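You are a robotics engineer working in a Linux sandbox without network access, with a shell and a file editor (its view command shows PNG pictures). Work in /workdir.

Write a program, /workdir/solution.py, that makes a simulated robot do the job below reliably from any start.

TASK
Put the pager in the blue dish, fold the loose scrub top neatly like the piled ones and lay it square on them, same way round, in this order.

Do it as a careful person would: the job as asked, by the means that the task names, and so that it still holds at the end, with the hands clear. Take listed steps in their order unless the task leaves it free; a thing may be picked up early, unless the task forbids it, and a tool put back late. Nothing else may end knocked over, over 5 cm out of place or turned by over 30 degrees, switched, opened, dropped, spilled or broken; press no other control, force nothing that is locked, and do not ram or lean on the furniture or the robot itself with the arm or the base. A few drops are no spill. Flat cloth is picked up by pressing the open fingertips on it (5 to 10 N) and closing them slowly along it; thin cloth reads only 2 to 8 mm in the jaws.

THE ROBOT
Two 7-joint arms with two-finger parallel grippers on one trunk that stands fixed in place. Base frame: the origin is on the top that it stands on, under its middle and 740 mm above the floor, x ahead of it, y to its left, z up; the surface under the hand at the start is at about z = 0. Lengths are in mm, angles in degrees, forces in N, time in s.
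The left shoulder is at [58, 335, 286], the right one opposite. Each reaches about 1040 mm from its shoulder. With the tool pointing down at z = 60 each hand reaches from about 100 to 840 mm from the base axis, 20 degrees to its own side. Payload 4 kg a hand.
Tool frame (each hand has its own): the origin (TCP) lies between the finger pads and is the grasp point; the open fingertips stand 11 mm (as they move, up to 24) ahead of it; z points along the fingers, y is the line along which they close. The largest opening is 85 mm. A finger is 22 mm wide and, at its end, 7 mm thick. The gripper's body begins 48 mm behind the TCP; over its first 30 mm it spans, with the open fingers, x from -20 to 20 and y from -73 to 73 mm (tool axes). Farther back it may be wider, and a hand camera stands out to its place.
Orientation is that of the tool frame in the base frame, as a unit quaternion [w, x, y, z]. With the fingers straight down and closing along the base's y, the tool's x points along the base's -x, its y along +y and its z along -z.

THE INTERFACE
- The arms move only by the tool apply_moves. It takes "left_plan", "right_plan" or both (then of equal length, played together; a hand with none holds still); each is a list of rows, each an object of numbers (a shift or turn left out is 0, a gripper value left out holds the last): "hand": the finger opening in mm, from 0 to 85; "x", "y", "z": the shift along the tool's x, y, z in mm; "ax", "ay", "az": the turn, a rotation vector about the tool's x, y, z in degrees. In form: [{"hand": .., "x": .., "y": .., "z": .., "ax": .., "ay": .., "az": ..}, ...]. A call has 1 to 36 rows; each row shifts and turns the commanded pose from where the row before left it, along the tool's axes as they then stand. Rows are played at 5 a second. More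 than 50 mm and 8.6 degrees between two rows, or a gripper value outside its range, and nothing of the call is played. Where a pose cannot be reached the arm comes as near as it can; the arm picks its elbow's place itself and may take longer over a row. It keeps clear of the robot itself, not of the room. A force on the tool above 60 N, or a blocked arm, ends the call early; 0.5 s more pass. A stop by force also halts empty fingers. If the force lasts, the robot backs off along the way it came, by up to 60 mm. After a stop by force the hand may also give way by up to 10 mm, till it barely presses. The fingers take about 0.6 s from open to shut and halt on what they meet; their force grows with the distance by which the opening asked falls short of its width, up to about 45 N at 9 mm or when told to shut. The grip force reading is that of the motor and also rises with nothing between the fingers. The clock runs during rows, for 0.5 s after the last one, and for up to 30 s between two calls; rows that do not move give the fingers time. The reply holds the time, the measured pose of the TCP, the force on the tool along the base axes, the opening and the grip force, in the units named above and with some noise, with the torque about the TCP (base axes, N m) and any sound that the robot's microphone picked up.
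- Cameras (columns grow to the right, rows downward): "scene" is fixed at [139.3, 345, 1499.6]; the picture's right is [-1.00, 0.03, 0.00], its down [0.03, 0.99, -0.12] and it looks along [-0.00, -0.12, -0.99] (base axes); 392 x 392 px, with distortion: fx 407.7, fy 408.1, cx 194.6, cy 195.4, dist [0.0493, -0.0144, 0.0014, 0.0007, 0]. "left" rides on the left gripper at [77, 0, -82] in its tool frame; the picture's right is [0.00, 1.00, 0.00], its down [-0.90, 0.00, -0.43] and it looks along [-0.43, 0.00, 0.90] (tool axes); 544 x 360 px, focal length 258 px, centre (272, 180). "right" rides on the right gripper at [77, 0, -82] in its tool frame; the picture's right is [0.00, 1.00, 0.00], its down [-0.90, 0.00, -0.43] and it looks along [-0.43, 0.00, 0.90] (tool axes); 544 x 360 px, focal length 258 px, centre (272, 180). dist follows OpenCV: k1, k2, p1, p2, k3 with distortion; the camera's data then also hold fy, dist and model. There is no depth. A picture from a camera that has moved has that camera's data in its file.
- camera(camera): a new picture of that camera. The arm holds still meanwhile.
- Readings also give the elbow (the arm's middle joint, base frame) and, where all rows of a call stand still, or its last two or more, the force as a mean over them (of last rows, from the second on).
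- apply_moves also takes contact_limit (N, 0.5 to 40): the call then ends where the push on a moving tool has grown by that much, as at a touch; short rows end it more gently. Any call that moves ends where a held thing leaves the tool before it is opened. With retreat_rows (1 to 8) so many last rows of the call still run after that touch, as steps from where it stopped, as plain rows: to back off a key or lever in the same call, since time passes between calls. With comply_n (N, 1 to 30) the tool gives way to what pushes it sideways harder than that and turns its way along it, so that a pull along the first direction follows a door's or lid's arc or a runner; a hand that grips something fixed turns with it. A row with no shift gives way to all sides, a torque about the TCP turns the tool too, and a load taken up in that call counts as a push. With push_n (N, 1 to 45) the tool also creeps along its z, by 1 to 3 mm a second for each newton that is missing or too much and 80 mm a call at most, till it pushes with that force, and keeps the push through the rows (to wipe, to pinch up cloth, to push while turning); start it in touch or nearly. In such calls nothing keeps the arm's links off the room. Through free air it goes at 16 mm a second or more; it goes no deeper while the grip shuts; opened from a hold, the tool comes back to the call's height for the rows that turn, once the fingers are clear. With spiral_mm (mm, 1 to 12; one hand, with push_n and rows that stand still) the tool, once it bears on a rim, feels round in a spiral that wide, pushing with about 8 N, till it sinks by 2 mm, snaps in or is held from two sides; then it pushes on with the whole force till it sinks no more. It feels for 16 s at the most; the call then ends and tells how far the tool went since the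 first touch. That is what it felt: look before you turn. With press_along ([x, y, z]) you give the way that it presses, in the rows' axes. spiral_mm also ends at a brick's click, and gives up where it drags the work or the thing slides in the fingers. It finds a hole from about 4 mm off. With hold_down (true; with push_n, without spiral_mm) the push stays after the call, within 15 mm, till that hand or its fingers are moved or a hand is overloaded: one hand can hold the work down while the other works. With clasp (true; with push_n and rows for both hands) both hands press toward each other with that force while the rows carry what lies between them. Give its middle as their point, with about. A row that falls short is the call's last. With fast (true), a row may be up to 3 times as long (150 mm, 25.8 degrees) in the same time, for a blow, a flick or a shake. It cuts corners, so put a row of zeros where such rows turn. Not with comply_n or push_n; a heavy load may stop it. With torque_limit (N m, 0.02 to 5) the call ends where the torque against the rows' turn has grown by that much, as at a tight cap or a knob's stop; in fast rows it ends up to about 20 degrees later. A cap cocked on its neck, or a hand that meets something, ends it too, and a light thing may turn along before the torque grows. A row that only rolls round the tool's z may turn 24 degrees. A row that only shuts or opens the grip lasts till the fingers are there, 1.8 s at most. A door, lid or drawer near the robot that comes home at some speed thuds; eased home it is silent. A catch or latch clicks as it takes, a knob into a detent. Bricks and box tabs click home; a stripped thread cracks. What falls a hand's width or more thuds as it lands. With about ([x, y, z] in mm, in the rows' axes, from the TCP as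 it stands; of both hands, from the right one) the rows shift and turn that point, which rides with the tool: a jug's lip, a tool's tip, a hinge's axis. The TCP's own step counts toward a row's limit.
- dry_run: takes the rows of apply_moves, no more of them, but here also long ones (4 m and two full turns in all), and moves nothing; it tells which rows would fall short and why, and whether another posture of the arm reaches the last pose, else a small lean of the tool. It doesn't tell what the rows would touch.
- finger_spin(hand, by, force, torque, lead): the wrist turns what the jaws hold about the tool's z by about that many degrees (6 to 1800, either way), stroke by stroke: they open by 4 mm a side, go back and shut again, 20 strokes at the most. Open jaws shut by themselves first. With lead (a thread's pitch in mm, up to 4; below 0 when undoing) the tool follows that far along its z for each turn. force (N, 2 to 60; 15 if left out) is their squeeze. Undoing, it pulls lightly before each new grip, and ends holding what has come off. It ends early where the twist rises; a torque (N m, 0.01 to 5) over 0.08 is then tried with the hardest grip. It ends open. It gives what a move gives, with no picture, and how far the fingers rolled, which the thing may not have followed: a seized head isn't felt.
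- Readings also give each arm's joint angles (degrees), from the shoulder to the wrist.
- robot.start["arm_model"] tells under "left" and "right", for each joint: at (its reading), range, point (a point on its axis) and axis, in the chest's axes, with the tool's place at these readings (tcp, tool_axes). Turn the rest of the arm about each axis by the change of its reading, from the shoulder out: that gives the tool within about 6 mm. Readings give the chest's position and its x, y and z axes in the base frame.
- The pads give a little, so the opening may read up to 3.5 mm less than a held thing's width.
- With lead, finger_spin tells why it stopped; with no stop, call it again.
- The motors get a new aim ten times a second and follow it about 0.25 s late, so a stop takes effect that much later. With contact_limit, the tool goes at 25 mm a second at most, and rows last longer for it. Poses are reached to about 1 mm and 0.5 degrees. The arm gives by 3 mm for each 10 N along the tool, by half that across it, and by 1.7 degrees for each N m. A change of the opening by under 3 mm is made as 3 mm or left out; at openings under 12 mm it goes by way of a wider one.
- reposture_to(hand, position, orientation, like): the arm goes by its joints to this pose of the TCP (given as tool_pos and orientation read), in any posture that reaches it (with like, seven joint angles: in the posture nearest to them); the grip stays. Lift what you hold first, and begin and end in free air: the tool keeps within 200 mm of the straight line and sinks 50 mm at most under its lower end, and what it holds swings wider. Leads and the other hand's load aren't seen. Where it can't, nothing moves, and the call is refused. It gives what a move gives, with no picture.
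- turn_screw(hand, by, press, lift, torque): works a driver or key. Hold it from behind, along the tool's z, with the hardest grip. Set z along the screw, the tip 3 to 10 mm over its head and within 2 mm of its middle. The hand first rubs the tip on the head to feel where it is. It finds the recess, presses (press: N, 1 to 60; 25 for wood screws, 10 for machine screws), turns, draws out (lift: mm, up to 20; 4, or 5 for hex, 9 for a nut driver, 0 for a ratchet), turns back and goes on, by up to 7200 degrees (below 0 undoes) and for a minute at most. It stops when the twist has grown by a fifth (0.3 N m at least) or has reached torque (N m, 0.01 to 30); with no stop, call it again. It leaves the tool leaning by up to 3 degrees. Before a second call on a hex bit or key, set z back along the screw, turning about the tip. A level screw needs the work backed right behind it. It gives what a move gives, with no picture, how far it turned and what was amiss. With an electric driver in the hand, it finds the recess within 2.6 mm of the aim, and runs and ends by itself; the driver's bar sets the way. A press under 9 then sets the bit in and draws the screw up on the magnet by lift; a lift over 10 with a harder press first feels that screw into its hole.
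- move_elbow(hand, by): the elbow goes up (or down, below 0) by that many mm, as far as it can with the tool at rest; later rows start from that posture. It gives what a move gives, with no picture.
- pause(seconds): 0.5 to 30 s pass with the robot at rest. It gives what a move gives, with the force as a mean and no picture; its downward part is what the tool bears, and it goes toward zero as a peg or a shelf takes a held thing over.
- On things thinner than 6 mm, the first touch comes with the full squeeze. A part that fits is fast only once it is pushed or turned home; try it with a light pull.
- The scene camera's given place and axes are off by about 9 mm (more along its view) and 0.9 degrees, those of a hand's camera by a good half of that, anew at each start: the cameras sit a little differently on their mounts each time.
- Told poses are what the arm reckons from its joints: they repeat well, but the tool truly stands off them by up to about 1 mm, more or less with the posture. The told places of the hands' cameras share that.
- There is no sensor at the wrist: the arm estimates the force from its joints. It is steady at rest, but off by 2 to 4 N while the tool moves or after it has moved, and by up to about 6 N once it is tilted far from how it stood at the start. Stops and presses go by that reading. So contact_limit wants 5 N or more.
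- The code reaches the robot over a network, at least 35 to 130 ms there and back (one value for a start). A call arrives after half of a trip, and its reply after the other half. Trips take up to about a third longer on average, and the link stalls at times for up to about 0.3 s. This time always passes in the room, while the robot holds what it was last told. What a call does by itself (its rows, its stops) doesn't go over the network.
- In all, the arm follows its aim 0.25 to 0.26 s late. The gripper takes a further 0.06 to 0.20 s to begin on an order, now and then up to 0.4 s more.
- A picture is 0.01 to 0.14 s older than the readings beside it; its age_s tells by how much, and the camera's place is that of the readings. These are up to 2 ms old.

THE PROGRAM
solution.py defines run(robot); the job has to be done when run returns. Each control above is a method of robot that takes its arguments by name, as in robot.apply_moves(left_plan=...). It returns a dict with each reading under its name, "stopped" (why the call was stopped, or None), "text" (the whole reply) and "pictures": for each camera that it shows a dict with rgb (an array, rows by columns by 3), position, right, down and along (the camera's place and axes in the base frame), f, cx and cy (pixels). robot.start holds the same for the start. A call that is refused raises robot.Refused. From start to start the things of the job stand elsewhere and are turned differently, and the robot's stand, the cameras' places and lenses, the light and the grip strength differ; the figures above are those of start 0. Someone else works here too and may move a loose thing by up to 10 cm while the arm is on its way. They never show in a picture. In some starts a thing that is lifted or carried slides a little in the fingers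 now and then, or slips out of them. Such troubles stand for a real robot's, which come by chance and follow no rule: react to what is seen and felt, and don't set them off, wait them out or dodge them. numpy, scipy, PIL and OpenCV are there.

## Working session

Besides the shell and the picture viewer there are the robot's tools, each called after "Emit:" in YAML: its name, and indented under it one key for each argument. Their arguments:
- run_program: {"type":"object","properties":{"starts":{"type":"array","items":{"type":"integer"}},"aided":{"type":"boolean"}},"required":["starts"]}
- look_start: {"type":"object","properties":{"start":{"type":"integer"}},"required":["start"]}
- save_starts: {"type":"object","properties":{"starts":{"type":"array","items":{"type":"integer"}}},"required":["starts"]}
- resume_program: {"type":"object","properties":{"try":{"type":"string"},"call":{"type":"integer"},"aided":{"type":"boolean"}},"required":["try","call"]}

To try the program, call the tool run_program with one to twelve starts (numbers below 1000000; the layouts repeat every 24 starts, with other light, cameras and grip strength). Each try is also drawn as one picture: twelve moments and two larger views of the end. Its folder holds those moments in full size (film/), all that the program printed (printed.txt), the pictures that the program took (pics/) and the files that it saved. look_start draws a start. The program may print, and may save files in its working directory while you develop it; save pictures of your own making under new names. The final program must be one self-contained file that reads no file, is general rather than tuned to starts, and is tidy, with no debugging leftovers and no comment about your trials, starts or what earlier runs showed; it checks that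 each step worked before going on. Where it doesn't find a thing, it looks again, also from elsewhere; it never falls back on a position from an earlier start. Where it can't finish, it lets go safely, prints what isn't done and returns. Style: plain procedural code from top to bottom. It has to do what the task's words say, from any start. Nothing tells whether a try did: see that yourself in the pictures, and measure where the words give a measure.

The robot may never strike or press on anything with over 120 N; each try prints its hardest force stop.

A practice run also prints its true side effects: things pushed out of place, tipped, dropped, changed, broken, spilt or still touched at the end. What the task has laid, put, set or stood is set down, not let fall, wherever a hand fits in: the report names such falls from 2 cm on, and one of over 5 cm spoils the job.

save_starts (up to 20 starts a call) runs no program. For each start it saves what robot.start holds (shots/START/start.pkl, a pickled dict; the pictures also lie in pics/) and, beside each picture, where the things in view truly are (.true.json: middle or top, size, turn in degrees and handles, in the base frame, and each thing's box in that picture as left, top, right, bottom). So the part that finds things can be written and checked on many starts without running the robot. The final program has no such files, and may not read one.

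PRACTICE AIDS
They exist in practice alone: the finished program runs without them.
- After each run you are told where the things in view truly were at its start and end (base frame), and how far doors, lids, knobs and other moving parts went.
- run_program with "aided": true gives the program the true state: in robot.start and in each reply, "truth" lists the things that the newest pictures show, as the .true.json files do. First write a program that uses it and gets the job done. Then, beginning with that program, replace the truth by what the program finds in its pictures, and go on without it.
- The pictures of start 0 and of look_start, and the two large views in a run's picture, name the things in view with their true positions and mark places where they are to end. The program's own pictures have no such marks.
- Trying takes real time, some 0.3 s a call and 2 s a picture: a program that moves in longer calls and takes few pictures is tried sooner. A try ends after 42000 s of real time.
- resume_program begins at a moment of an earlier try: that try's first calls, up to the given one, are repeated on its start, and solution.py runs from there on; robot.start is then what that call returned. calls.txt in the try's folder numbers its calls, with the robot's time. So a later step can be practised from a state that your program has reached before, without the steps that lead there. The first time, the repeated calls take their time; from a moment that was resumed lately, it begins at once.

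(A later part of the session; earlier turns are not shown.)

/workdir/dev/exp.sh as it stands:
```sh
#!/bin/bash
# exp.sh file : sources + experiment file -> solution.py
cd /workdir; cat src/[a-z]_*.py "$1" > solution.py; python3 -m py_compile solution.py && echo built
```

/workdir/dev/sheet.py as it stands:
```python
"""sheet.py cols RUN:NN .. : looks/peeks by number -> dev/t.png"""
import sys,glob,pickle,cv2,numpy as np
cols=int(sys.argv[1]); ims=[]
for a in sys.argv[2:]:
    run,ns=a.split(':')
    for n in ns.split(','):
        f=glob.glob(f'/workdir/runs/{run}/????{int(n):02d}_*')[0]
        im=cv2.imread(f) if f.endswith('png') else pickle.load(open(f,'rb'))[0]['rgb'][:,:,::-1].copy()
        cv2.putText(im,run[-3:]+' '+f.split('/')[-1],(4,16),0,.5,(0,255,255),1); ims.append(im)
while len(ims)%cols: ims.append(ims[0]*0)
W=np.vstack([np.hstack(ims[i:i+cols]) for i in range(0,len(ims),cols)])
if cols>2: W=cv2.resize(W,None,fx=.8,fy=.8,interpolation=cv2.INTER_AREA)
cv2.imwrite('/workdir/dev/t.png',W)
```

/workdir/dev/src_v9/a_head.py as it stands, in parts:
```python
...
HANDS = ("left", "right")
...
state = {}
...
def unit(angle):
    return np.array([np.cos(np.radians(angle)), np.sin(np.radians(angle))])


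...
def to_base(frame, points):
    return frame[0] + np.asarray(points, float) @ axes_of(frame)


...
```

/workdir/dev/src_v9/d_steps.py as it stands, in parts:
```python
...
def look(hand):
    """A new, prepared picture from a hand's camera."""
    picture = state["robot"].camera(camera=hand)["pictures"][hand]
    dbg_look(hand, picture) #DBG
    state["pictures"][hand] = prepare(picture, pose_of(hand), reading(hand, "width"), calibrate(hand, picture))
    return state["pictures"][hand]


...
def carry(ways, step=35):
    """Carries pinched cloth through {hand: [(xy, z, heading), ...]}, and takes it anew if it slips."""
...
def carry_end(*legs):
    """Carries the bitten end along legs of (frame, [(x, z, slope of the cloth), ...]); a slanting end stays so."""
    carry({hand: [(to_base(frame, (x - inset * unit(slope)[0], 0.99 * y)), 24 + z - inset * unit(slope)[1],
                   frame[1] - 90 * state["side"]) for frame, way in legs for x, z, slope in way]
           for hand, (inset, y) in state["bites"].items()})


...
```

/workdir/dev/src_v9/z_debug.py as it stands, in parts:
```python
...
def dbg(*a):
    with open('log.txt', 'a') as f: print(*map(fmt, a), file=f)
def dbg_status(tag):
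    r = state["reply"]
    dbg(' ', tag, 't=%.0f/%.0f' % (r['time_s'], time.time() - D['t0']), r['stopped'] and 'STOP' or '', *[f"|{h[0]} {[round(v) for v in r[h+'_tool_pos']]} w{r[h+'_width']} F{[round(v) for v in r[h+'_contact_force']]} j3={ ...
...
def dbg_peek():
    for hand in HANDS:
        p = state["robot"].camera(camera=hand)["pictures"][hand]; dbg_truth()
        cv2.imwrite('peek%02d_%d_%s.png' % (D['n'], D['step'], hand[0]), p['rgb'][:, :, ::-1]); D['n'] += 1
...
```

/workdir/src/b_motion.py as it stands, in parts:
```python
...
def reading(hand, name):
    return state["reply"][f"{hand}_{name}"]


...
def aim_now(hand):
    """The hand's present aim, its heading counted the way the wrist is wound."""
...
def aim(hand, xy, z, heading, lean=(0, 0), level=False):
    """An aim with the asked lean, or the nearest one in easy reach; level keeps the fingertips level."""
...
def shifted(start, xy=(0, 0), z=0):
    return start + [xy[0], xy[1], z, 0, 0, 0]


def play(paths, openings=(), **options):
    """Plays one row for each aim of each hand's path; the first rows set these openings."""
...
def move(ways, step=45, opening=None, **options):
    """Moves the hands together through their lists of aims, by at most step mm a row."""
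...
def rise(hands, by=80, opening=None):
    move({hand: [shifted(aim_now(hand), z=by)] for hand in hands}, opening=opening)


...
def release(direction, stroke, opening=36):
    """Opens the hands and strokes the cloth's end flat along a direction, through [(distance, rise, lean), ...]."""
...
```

```bash
cd /workdir; for r in 112 113; do cut -c1-200 runs/${r}_start349/log.txt | grep -v mount | tail -n +7; done; python3 dev/sheet.py 2 112_start349:2,3 113_start349:3,4
```

```text
  carried t=163/48  |l [423, 159, 42] w4.8 F[-1, -3, 2] j3=-25 |r [163, 162, 42] w3.6 F[2, 1, 2] j3=21
   TRUE H- (348 227 16) H+ (233 222 35) T+ (341 193 5) T- (400 223 11) neck (266 293 2) top 47
packet ([293.7 107.6] 90.63) to [331.3  74.1]
   TRUE H- (342 290 13) H+ (224 280 10) T+ (337 252 5) T- (393 289 10) neck (251 342 2) top 53
  carried t=163/49  |l [422, 183, 41] w3.1 F[-3, -2, 3] j3=-54 |r [163, 170, 43] w3.6 F[2, 1, 2] j3=23
aims ([422.7 168.9  47.2   0.6   0.6 -45.2] [162.9 166.   43.4   0.7  -0.2 -10. ])
   TRUE H- (390 208 13) H+ (229 192 43) T+ (346 164 5) T- (409 185 10) neck (286 275 2) top 45
packet ([293.7 107.6] 90.63) to [331.3  74.1]
   untwist left [303. 168. 230.   1.   0.   0.] (-24.4 9.8 -64.4 117.3 10.3 58.6 -45.9)
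   -> (2.1 5.3 -33.8 117.6 3.6 58.3 -38.1)
```

View /workdir/dev/t.png

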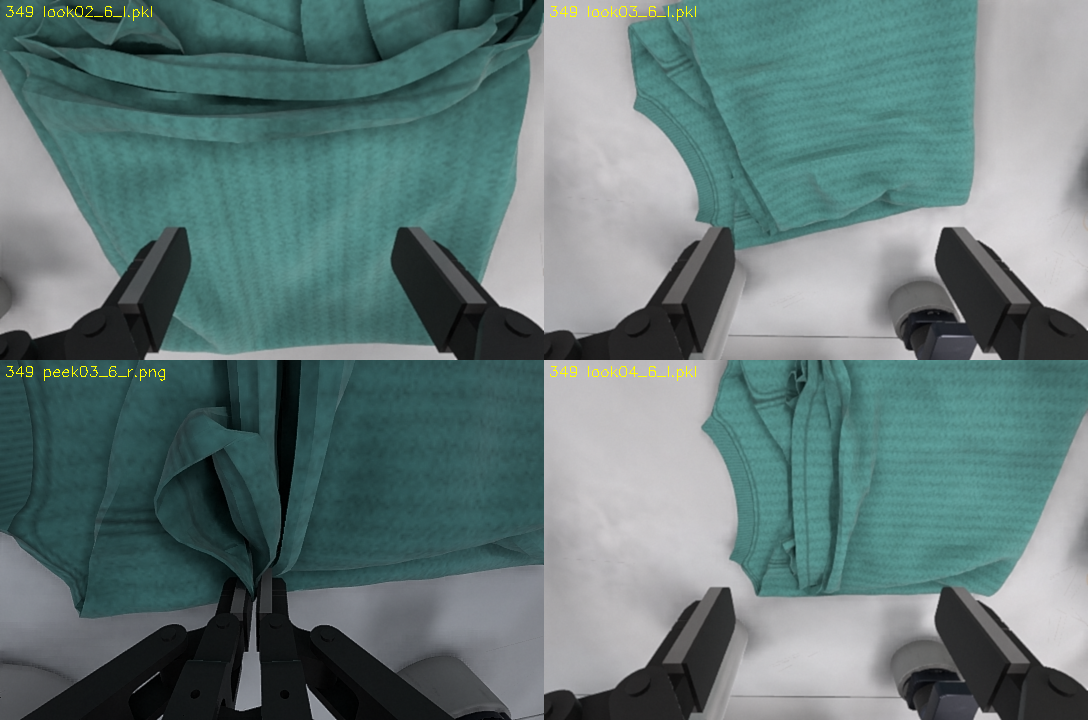

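```bash
cd /workdir; python3 - <<'E'
import cv2,glob,numpy as np,json
ims=[]
runs=['105_start330','107_start340','107_start341','107_start342','110_start344','110_start349','105_start329','106_start332','106_start333','106_start334','106_start335','106_start336','106_start337','107_start343','110_start345','110_start346','110_start347','110_start348']
for r in runs:
    R=sorted(glob.glob(f'/workdir/runs/{r}/pics/*_right.png'))
    im=cv2.imread(R[-5])[0:330,140:400].astype('f4'); m=(im[...,1]>im[...,2]*1.3)
    im=np.clip(im*140/np.median(im[...,1][m]),0,255).astype('u1'); cv2.putText(im,r[-3:],(4,20),0,.6,(0,0,255),2); ims.append(im)
cv2.imwrite('/workdir/dev/t.png',np.vstack([np.hstack(ims[i:i+6]) for i in range(0,18,6)]))
E
```

```text
(no output)
```

View /workdir/dev/t.png

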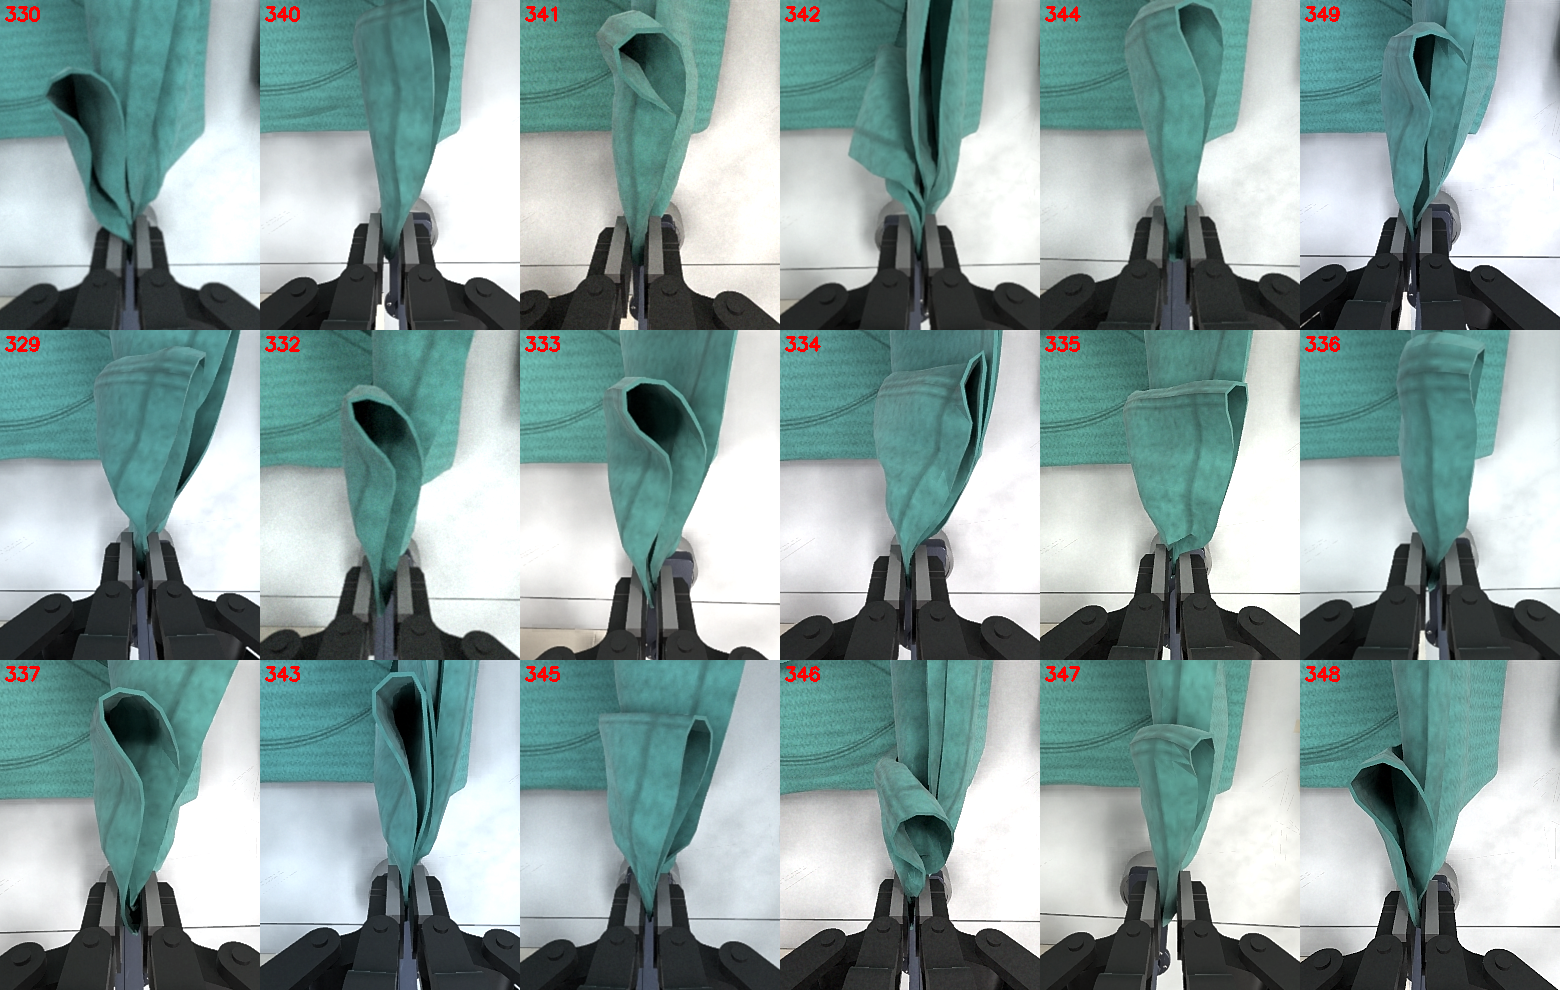

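```bash
cd /workdir; cat dev/x_349.py > dev/x_349d.py; cat >> dev/x_349d.py <<'E'
STOP = 6
def x_lay(chest):
    state['bites'] = {h: (i, 0.955 * y) for h, (i, y) in state['bites'].items()}
    carry_end((chest, [(-105, 190, 45), (-48, 90, 25), (-20, 36, 10), (0, 18, 0)])); dbg_peek()
    release(chest[1], [(0, -3, 0), (55, -3, 0), (57, 15, 0)])
E
dev/exp.sh dev/x_349d.py
```

```text
built
```

Emit:
resume_program:
  try: "110_start349"
  call: 67
  aided: true

```text
start 349: the program ran to its end; ended at 171 s after 10 calls; force stops 0; side effects: none; picture: runs/114_start349/film.png
truly, at the start (base frame, mm): pager middle [205.0, -91.0, 10.0], turned 65.0 degrees; dish top [360.0, 613.0, 4.0], turned 66.0 degrees; teal scrub top middle [327.0, 241.0, 7.0], its own corners (two of the hem, then the upper outer ends) [[579.0, 374.0, 2.0], [370.0, -76.0, 2.0], [387.0, -66.0, 5.0], [279.0, 303.0, 9.0]], the middle of its top edge [513.0, 298.0, 6.0], 49% lying open; blue dish middle [360.0, 613.0, 13.0], turned 66.0 degrees; folded teal scrub top middle [367.0, -321.0, 49.0], turned 87.0 degrees; folded teal scrub top middle [357.0, -313.0, 29.0], turned 88.0 degrees; folded teal scrub top middle [351.0, -316.0, 9.0], turned 86.0 degrees
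truly, at the end (base frame, mm): pager middle [361.0, 612.0, 14.0], turned -114.0 degrees; dish top [361.0, 613.0, 4.0], turned 66.0 degrees; teal scrub top middle [308.0, 113.0, 11.0], its own corners (two of the hem, then the upper outer ends) [[344.0, 232.0, 16.0], [240.0, 213.0, 11.0], [340.0, 199.0, 5.0], [398.0, 230.0, 12.0]], the middle of its top edge [262.0, 297.0, 2.0], 30% lying open; folded teal scrub top middle [367.0, -321.0, 49.0], turned 87.0 degrees; folded teal scrub top middle [357.0, -313.0, 29.0], turned 88.0 degrees; folded teal scrub top middle [351.0, -316.0, 9.0], turned 86.0 degrees
The pager is in the dish and the folded top lies on the pile.
```

```bash
cd /workdir; cat dev/x_349.py > dev/x_349e.py; cat >> dev/x_349e.py <<'E'
STOP = 6
def x_lay(chest):
    carry_end((chest, [(-105, 190, 45), (-48, 90, 25), (-20, 36, 10), (0, 18, 0)]))
    release(chest[1], [(0, -3, 0), (55, -3, 0), (57, 15, 0)])
    hold = aim("right", to_base(chest, (-165, 0)), 33, chest[1] - 90)
    comb = [aim("left", to_base(chest, (x, -5)), 39, chest[1], -12 * unit(chest[1])) for x in (-25, 100)]
    move({"left": [shifted(comb[0], z=70)], "right": [shifted(hold, z=70)]}, opening=60); look("left")
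    move({"left": comb[:1], "right": [hold]}, 25)
    play({"right": [hold] * 3}, push_n=8, hold_down=True); dbg_status('held')
    move({"left": comb[1:]}, 15); dbg_status('combed')
    rise(HANDS)
E
dev/exp.sh dev/x_349e.py
```

```text
built
```

Emit:
resume_program:
  try: "110_start349"
  call: 67
  aided: true

```text
start 349: the program ran to its end; ended at 182 s after 14 calls; force stops 0; side effects: none; picture: runs/115_start349/film.png
truly, at the start (base frame, mm): pager middle [205.0, -91.0, 10.0], turned 65.0 degrees; dish top [360.0, 613.0, 4.0], turned 66.0 degrees; teal scrub top middle [327.0, 241.0, 7.0], its own corners (two of the hem, then the upper outer ends) [[579.0, 374.0, 2.0], [370.0, -76.0, 2.0], [387.0, -66.0, 5.0], [279.0, 303.0, 9.0]], the middle of its top edge [513.0, 298.0, 6.0], 49% lying open; blue dish middle [360.0, 613.0, 13.0], turned 66.0 degrees; folded teal scrub top middle [367.0, -321.0, 49.0], turned 87.0 degrees; folded teal scrub top middle [357.0, -313.0, 29.0], turned 88.0 degrees; folded teal scrub top middle [351.0, -316.0, 9.0], turned 86.0 degrees
truly, at the end (base frame, mm): pager middle [361.0, 612.0, 14.0], turned -114.0 degrees; dish top [361.0, 613.0, 4.0], turned 66.0 degrees; teal scrub top middle [307.0, 170.0, 14.0], its own corners (two of the hem, then the upper outer ends) [[353.0, 302.0, 17.0], [219.0, 285.0, 9.0], [336.0, 248.0, 5.0], [396.0, 279.0, 11.0]], the middle of its top edge [258.0, 344.0, 2.0], 27% lying open; folded teal scrub top middle [367.0, -321.0, 49.0], turned 87.0 degrees; folded teal scrub top middle [357.0, -313.0, 29.0], turned 88.0 degrees; folded teal scrub top middle [351.0, -316.0, 9.0], turned 86.0 degrees
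The pager is in the dish and the folded top lies on the pile.
```

```bash
cd /workdir; for r in 114 115; do cut -c1-200 runs/${r}_start349/log.txt | grep -v mount | tail -n +7; done; python3 dev/sheet.py 2 114_start349:3,4 115_start349:2,3
```

```text
  carried t=163/48  |l [417, 159, 42] w4.8 F[-1, -3, 2] j3=-25 |r [169, 162, 41] w3.6 F[2, 1, 2] j3=22
   TRUE H- (358 195 33) H+ (244 187 42) T+ (345 169 5) T- (407 189 15) neck (283 276 2) top 51
packet ([293.6 107.7] 90.64) to [331.3  74.1]
   TRUE H- (344 232 16) H+ (240 213 11) T+ (340 199 5) T- (398 230 12) neck (262 297 2) top 47
  carried t=163/58  |l [423, 159, 42] w4.8 F[-2, -3, 2] j3=-25 |r [163, 162, 42] w3.6 F[2, 1, 2] j3=21
   TRUE H- (353 234 18) H+ (228 236 13) T+ (341 193 5) T- (401 222 10) neck (269 295 2) top 46
  held t=174/171  |l [298, 141, 38] w60.0 F[-2, -1, 0] j3=-18 |r [295, -3, 25] w60.7 F[4, -1, 2] j3=18
   SHORT left 7.7 1.7 [297. 262.  39.  91.  -6. -12.] (-19 34.2 -25.2 138.4 1.2 15.6 -93.7)
  combed t=177/230  |l [298, 258, 37] w59.3 F[-1, -23, 1] j3=-25 |r [297, 12, 22] w61.9 F[2, 20, 8] j3=16
packet ([293.6 107.6] 90.64) to [331.3  74.1]
   SHORT right 9.5 1.6 [ 257. -153.  200.   91.    0.    0.] (49.8 2.2 9.2 126.2 0 53 49.3)
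   TRUE H- (353 302 17) H+ (219 285 9) T+ (336 248 5) T- (396 279 11) neck (258 344 2) top 70
```

View /workdir/dev/t.png

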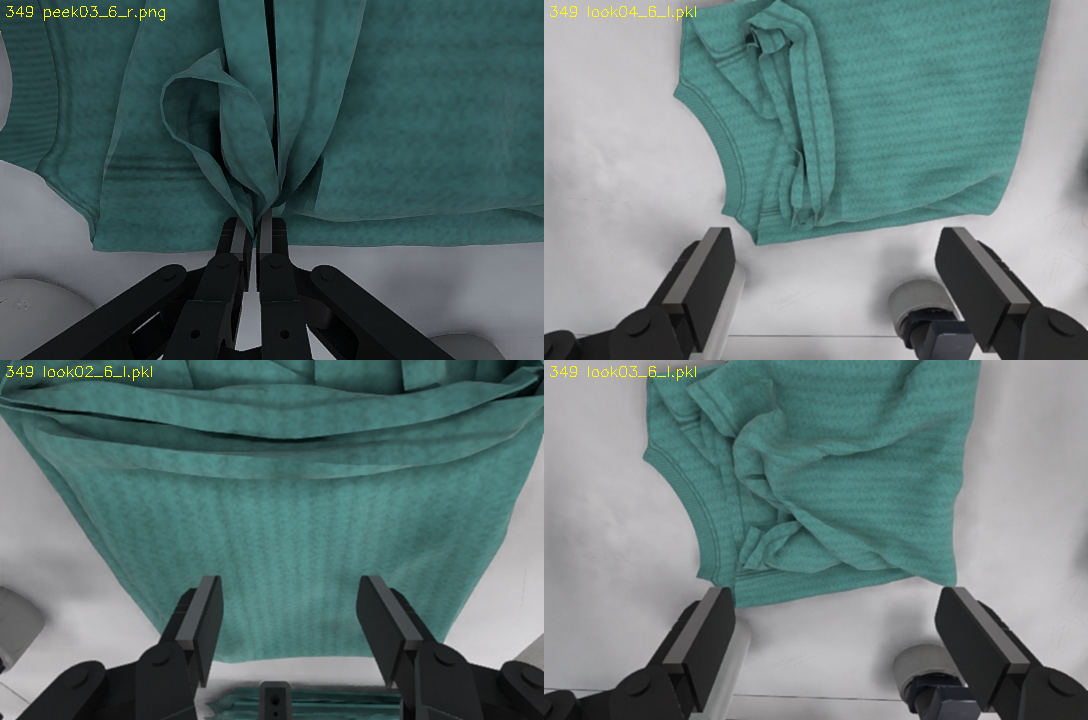

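```bash
cd /workdir; cat dev/x_349.py > dev/x_349f.py; cat >> dev/x_349f.py <<'E'
STOP = 6
def x_lay(chest):
    way = [(-105, 190, 45), (-44, 90, 25), (-12, 40, 10), (10, 22, 0)]
    leans = {"left": (-52, 0), "right": (-34, 14)}
    carry({hand: [(to_base(chest, (x - inset * unit(slope)[0], 0.99 * y)), 24 + z - inset * unit(slope)[1],
                   chest[1] - 90, (1 - slope / 70) * to_base((0, chest[1]), leans[hand])) for x, z, slope in way]
           for hand, (inset, y) in state["bites"].items()})
    dbg('aims', [aim_now(h) for h in HANDS], [reading(h, 'elbow') for h in HANDS]); dbg_peek()
    release(chest[1], [(0, -1, 0), (55, -1, 0), (57, 15, 0)])
E
dev/exp.sh dev/x_349f.py
```

```text
built
```

Emit:
resume_program:
  try: "110_start349"
  call: 67
  aided: true

```text
start 349: the program ran to its end; ended at 175 s after 11 calls; force stops 0; side effects: none; picture: runs/116_start349/film.png
truly, at the start (base frame, mm): pager middle [205.0, -91.0, 10.0], turned 65.0 degrees; dish top [360.0, 613.0, 4.0], turned 66.0 degrees; teal scrub top middle [327.0, 241.0, 7.0], its own corners (two of the hem, then the upper outer ends) [[579.0, 374.0, 2.0], [370.0, -76.0, 2.0], [387.0, -66.0, 5.0], [279.0, 303.0, 9.0]], the middle of its top edge [513.0, 298.0, 6.0], 49% lying open; blue dish middle [360.0, 613.0, 13.0], turned 66.0 degrees; folded teal scrub top middle [367.0, -321.0, 49.0], turned 87.0 degrees; folded teal scrub top middle [357.0, -313.0, 29.0], turned 88.0 degrees; folded teal scrub top middle [351.0, -316.0, 9.0], turned 86.0 degrees
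truly, at the end (base frame, mm): pager middle [361.0, 612.0, 14.0], turned -114.0 degrees; dish top [361.0, 613.0, 4.0], turned 66.0 degrees; teal scrub top middle [300.0, 84.0, 11.0], its own corners (two of the hem, then the upper outer ends) [[388.0, 201.0, 20.0], [237.0, 222.0, 26.0], [346.0, 164.0, 5.0], [408.0, 185.0, 12.0]], the middle of its top edge [286.0, 275.0, 2.0], 31% lying open; folded teal scrub top middle [367.0, -321.0, 49.0], turned 87.0 degrees; folded teal scrub top middle [357.0, -313.0, 29.0], turned 88.0 degrees; folded teal scrub top middle [351.0, -316.0, 9.0], turned 86.0 degrees
The pager is in the dish and the folded top lies on the pile.
```

```bash
cd /workdir; for r in 116; do cut -c1-200 runs/${r}_start349/log.txt | grep -v mount | tail -n +7; done; python3 dev/sheet.py 3 116_start349:2,3,4
```

```text
  carried t=163/49  |l [423, 185, 38] w3.1 F[-3, -1, 2] j3=-56 |r [166, 182, 42] w3.6 F[2, 1, 2] j3=22
aims ([423.2 169.3  45.4   0.9   1.1 -52.5] [162.6 171.8  45.1   0.4 -11.9 -32.3]) ((296 655.9 409) (121.1 70.1 402.9))
   TRUE H- (387 201 21) H+ (232 213 33) T+ (346 164 5) T- (408 185 12) neck (286 275 2) top 47
packet ([293.7 107.6] 90.63) to [331.3  74.1]
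   untwist left [303. 168. 230.   1.   0.   0.] (-24.1 10.8 -64.7 116.8 11.1 59.2 -46.7)
   -> (1.5 5.2 -34.2 117.6 3.4 58.1 -38.1)
```

View /workdir/dev/t.png

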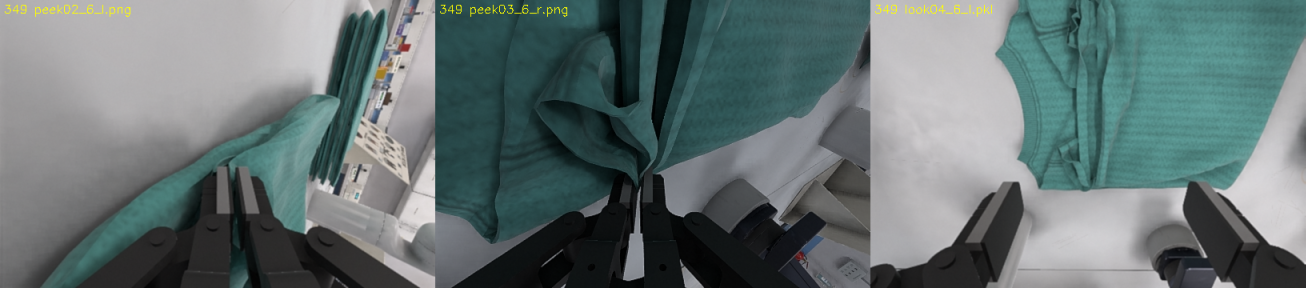

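```bash
cd /workdir; wc -l src/*.py; cat dev/build.sh
```

```text
   97 src/a_head.py
  270 src/b_motion.py
  347 src/c_vision.py
  631 src/d_steps.py
   64 src/z_debug.py
 1409 total
#!/bin/bash
# build.sh [final | RUN STEP]
cd /workdir
if [ "$1" = final ]; then cat src/[a-y]_*.py | grep -v '#DBG' > solution.py
else cat src/[a-z]_*.py > solution.py
  [ -n "$1" ] && sed -i "s/^RESUME = None/RESUME = ('$1', $2)/" solution.py
fi
python3 -m py_compile solution.py && wc -l solution.py; python3 -m pyflakes solution.py 2>/dev/null
```

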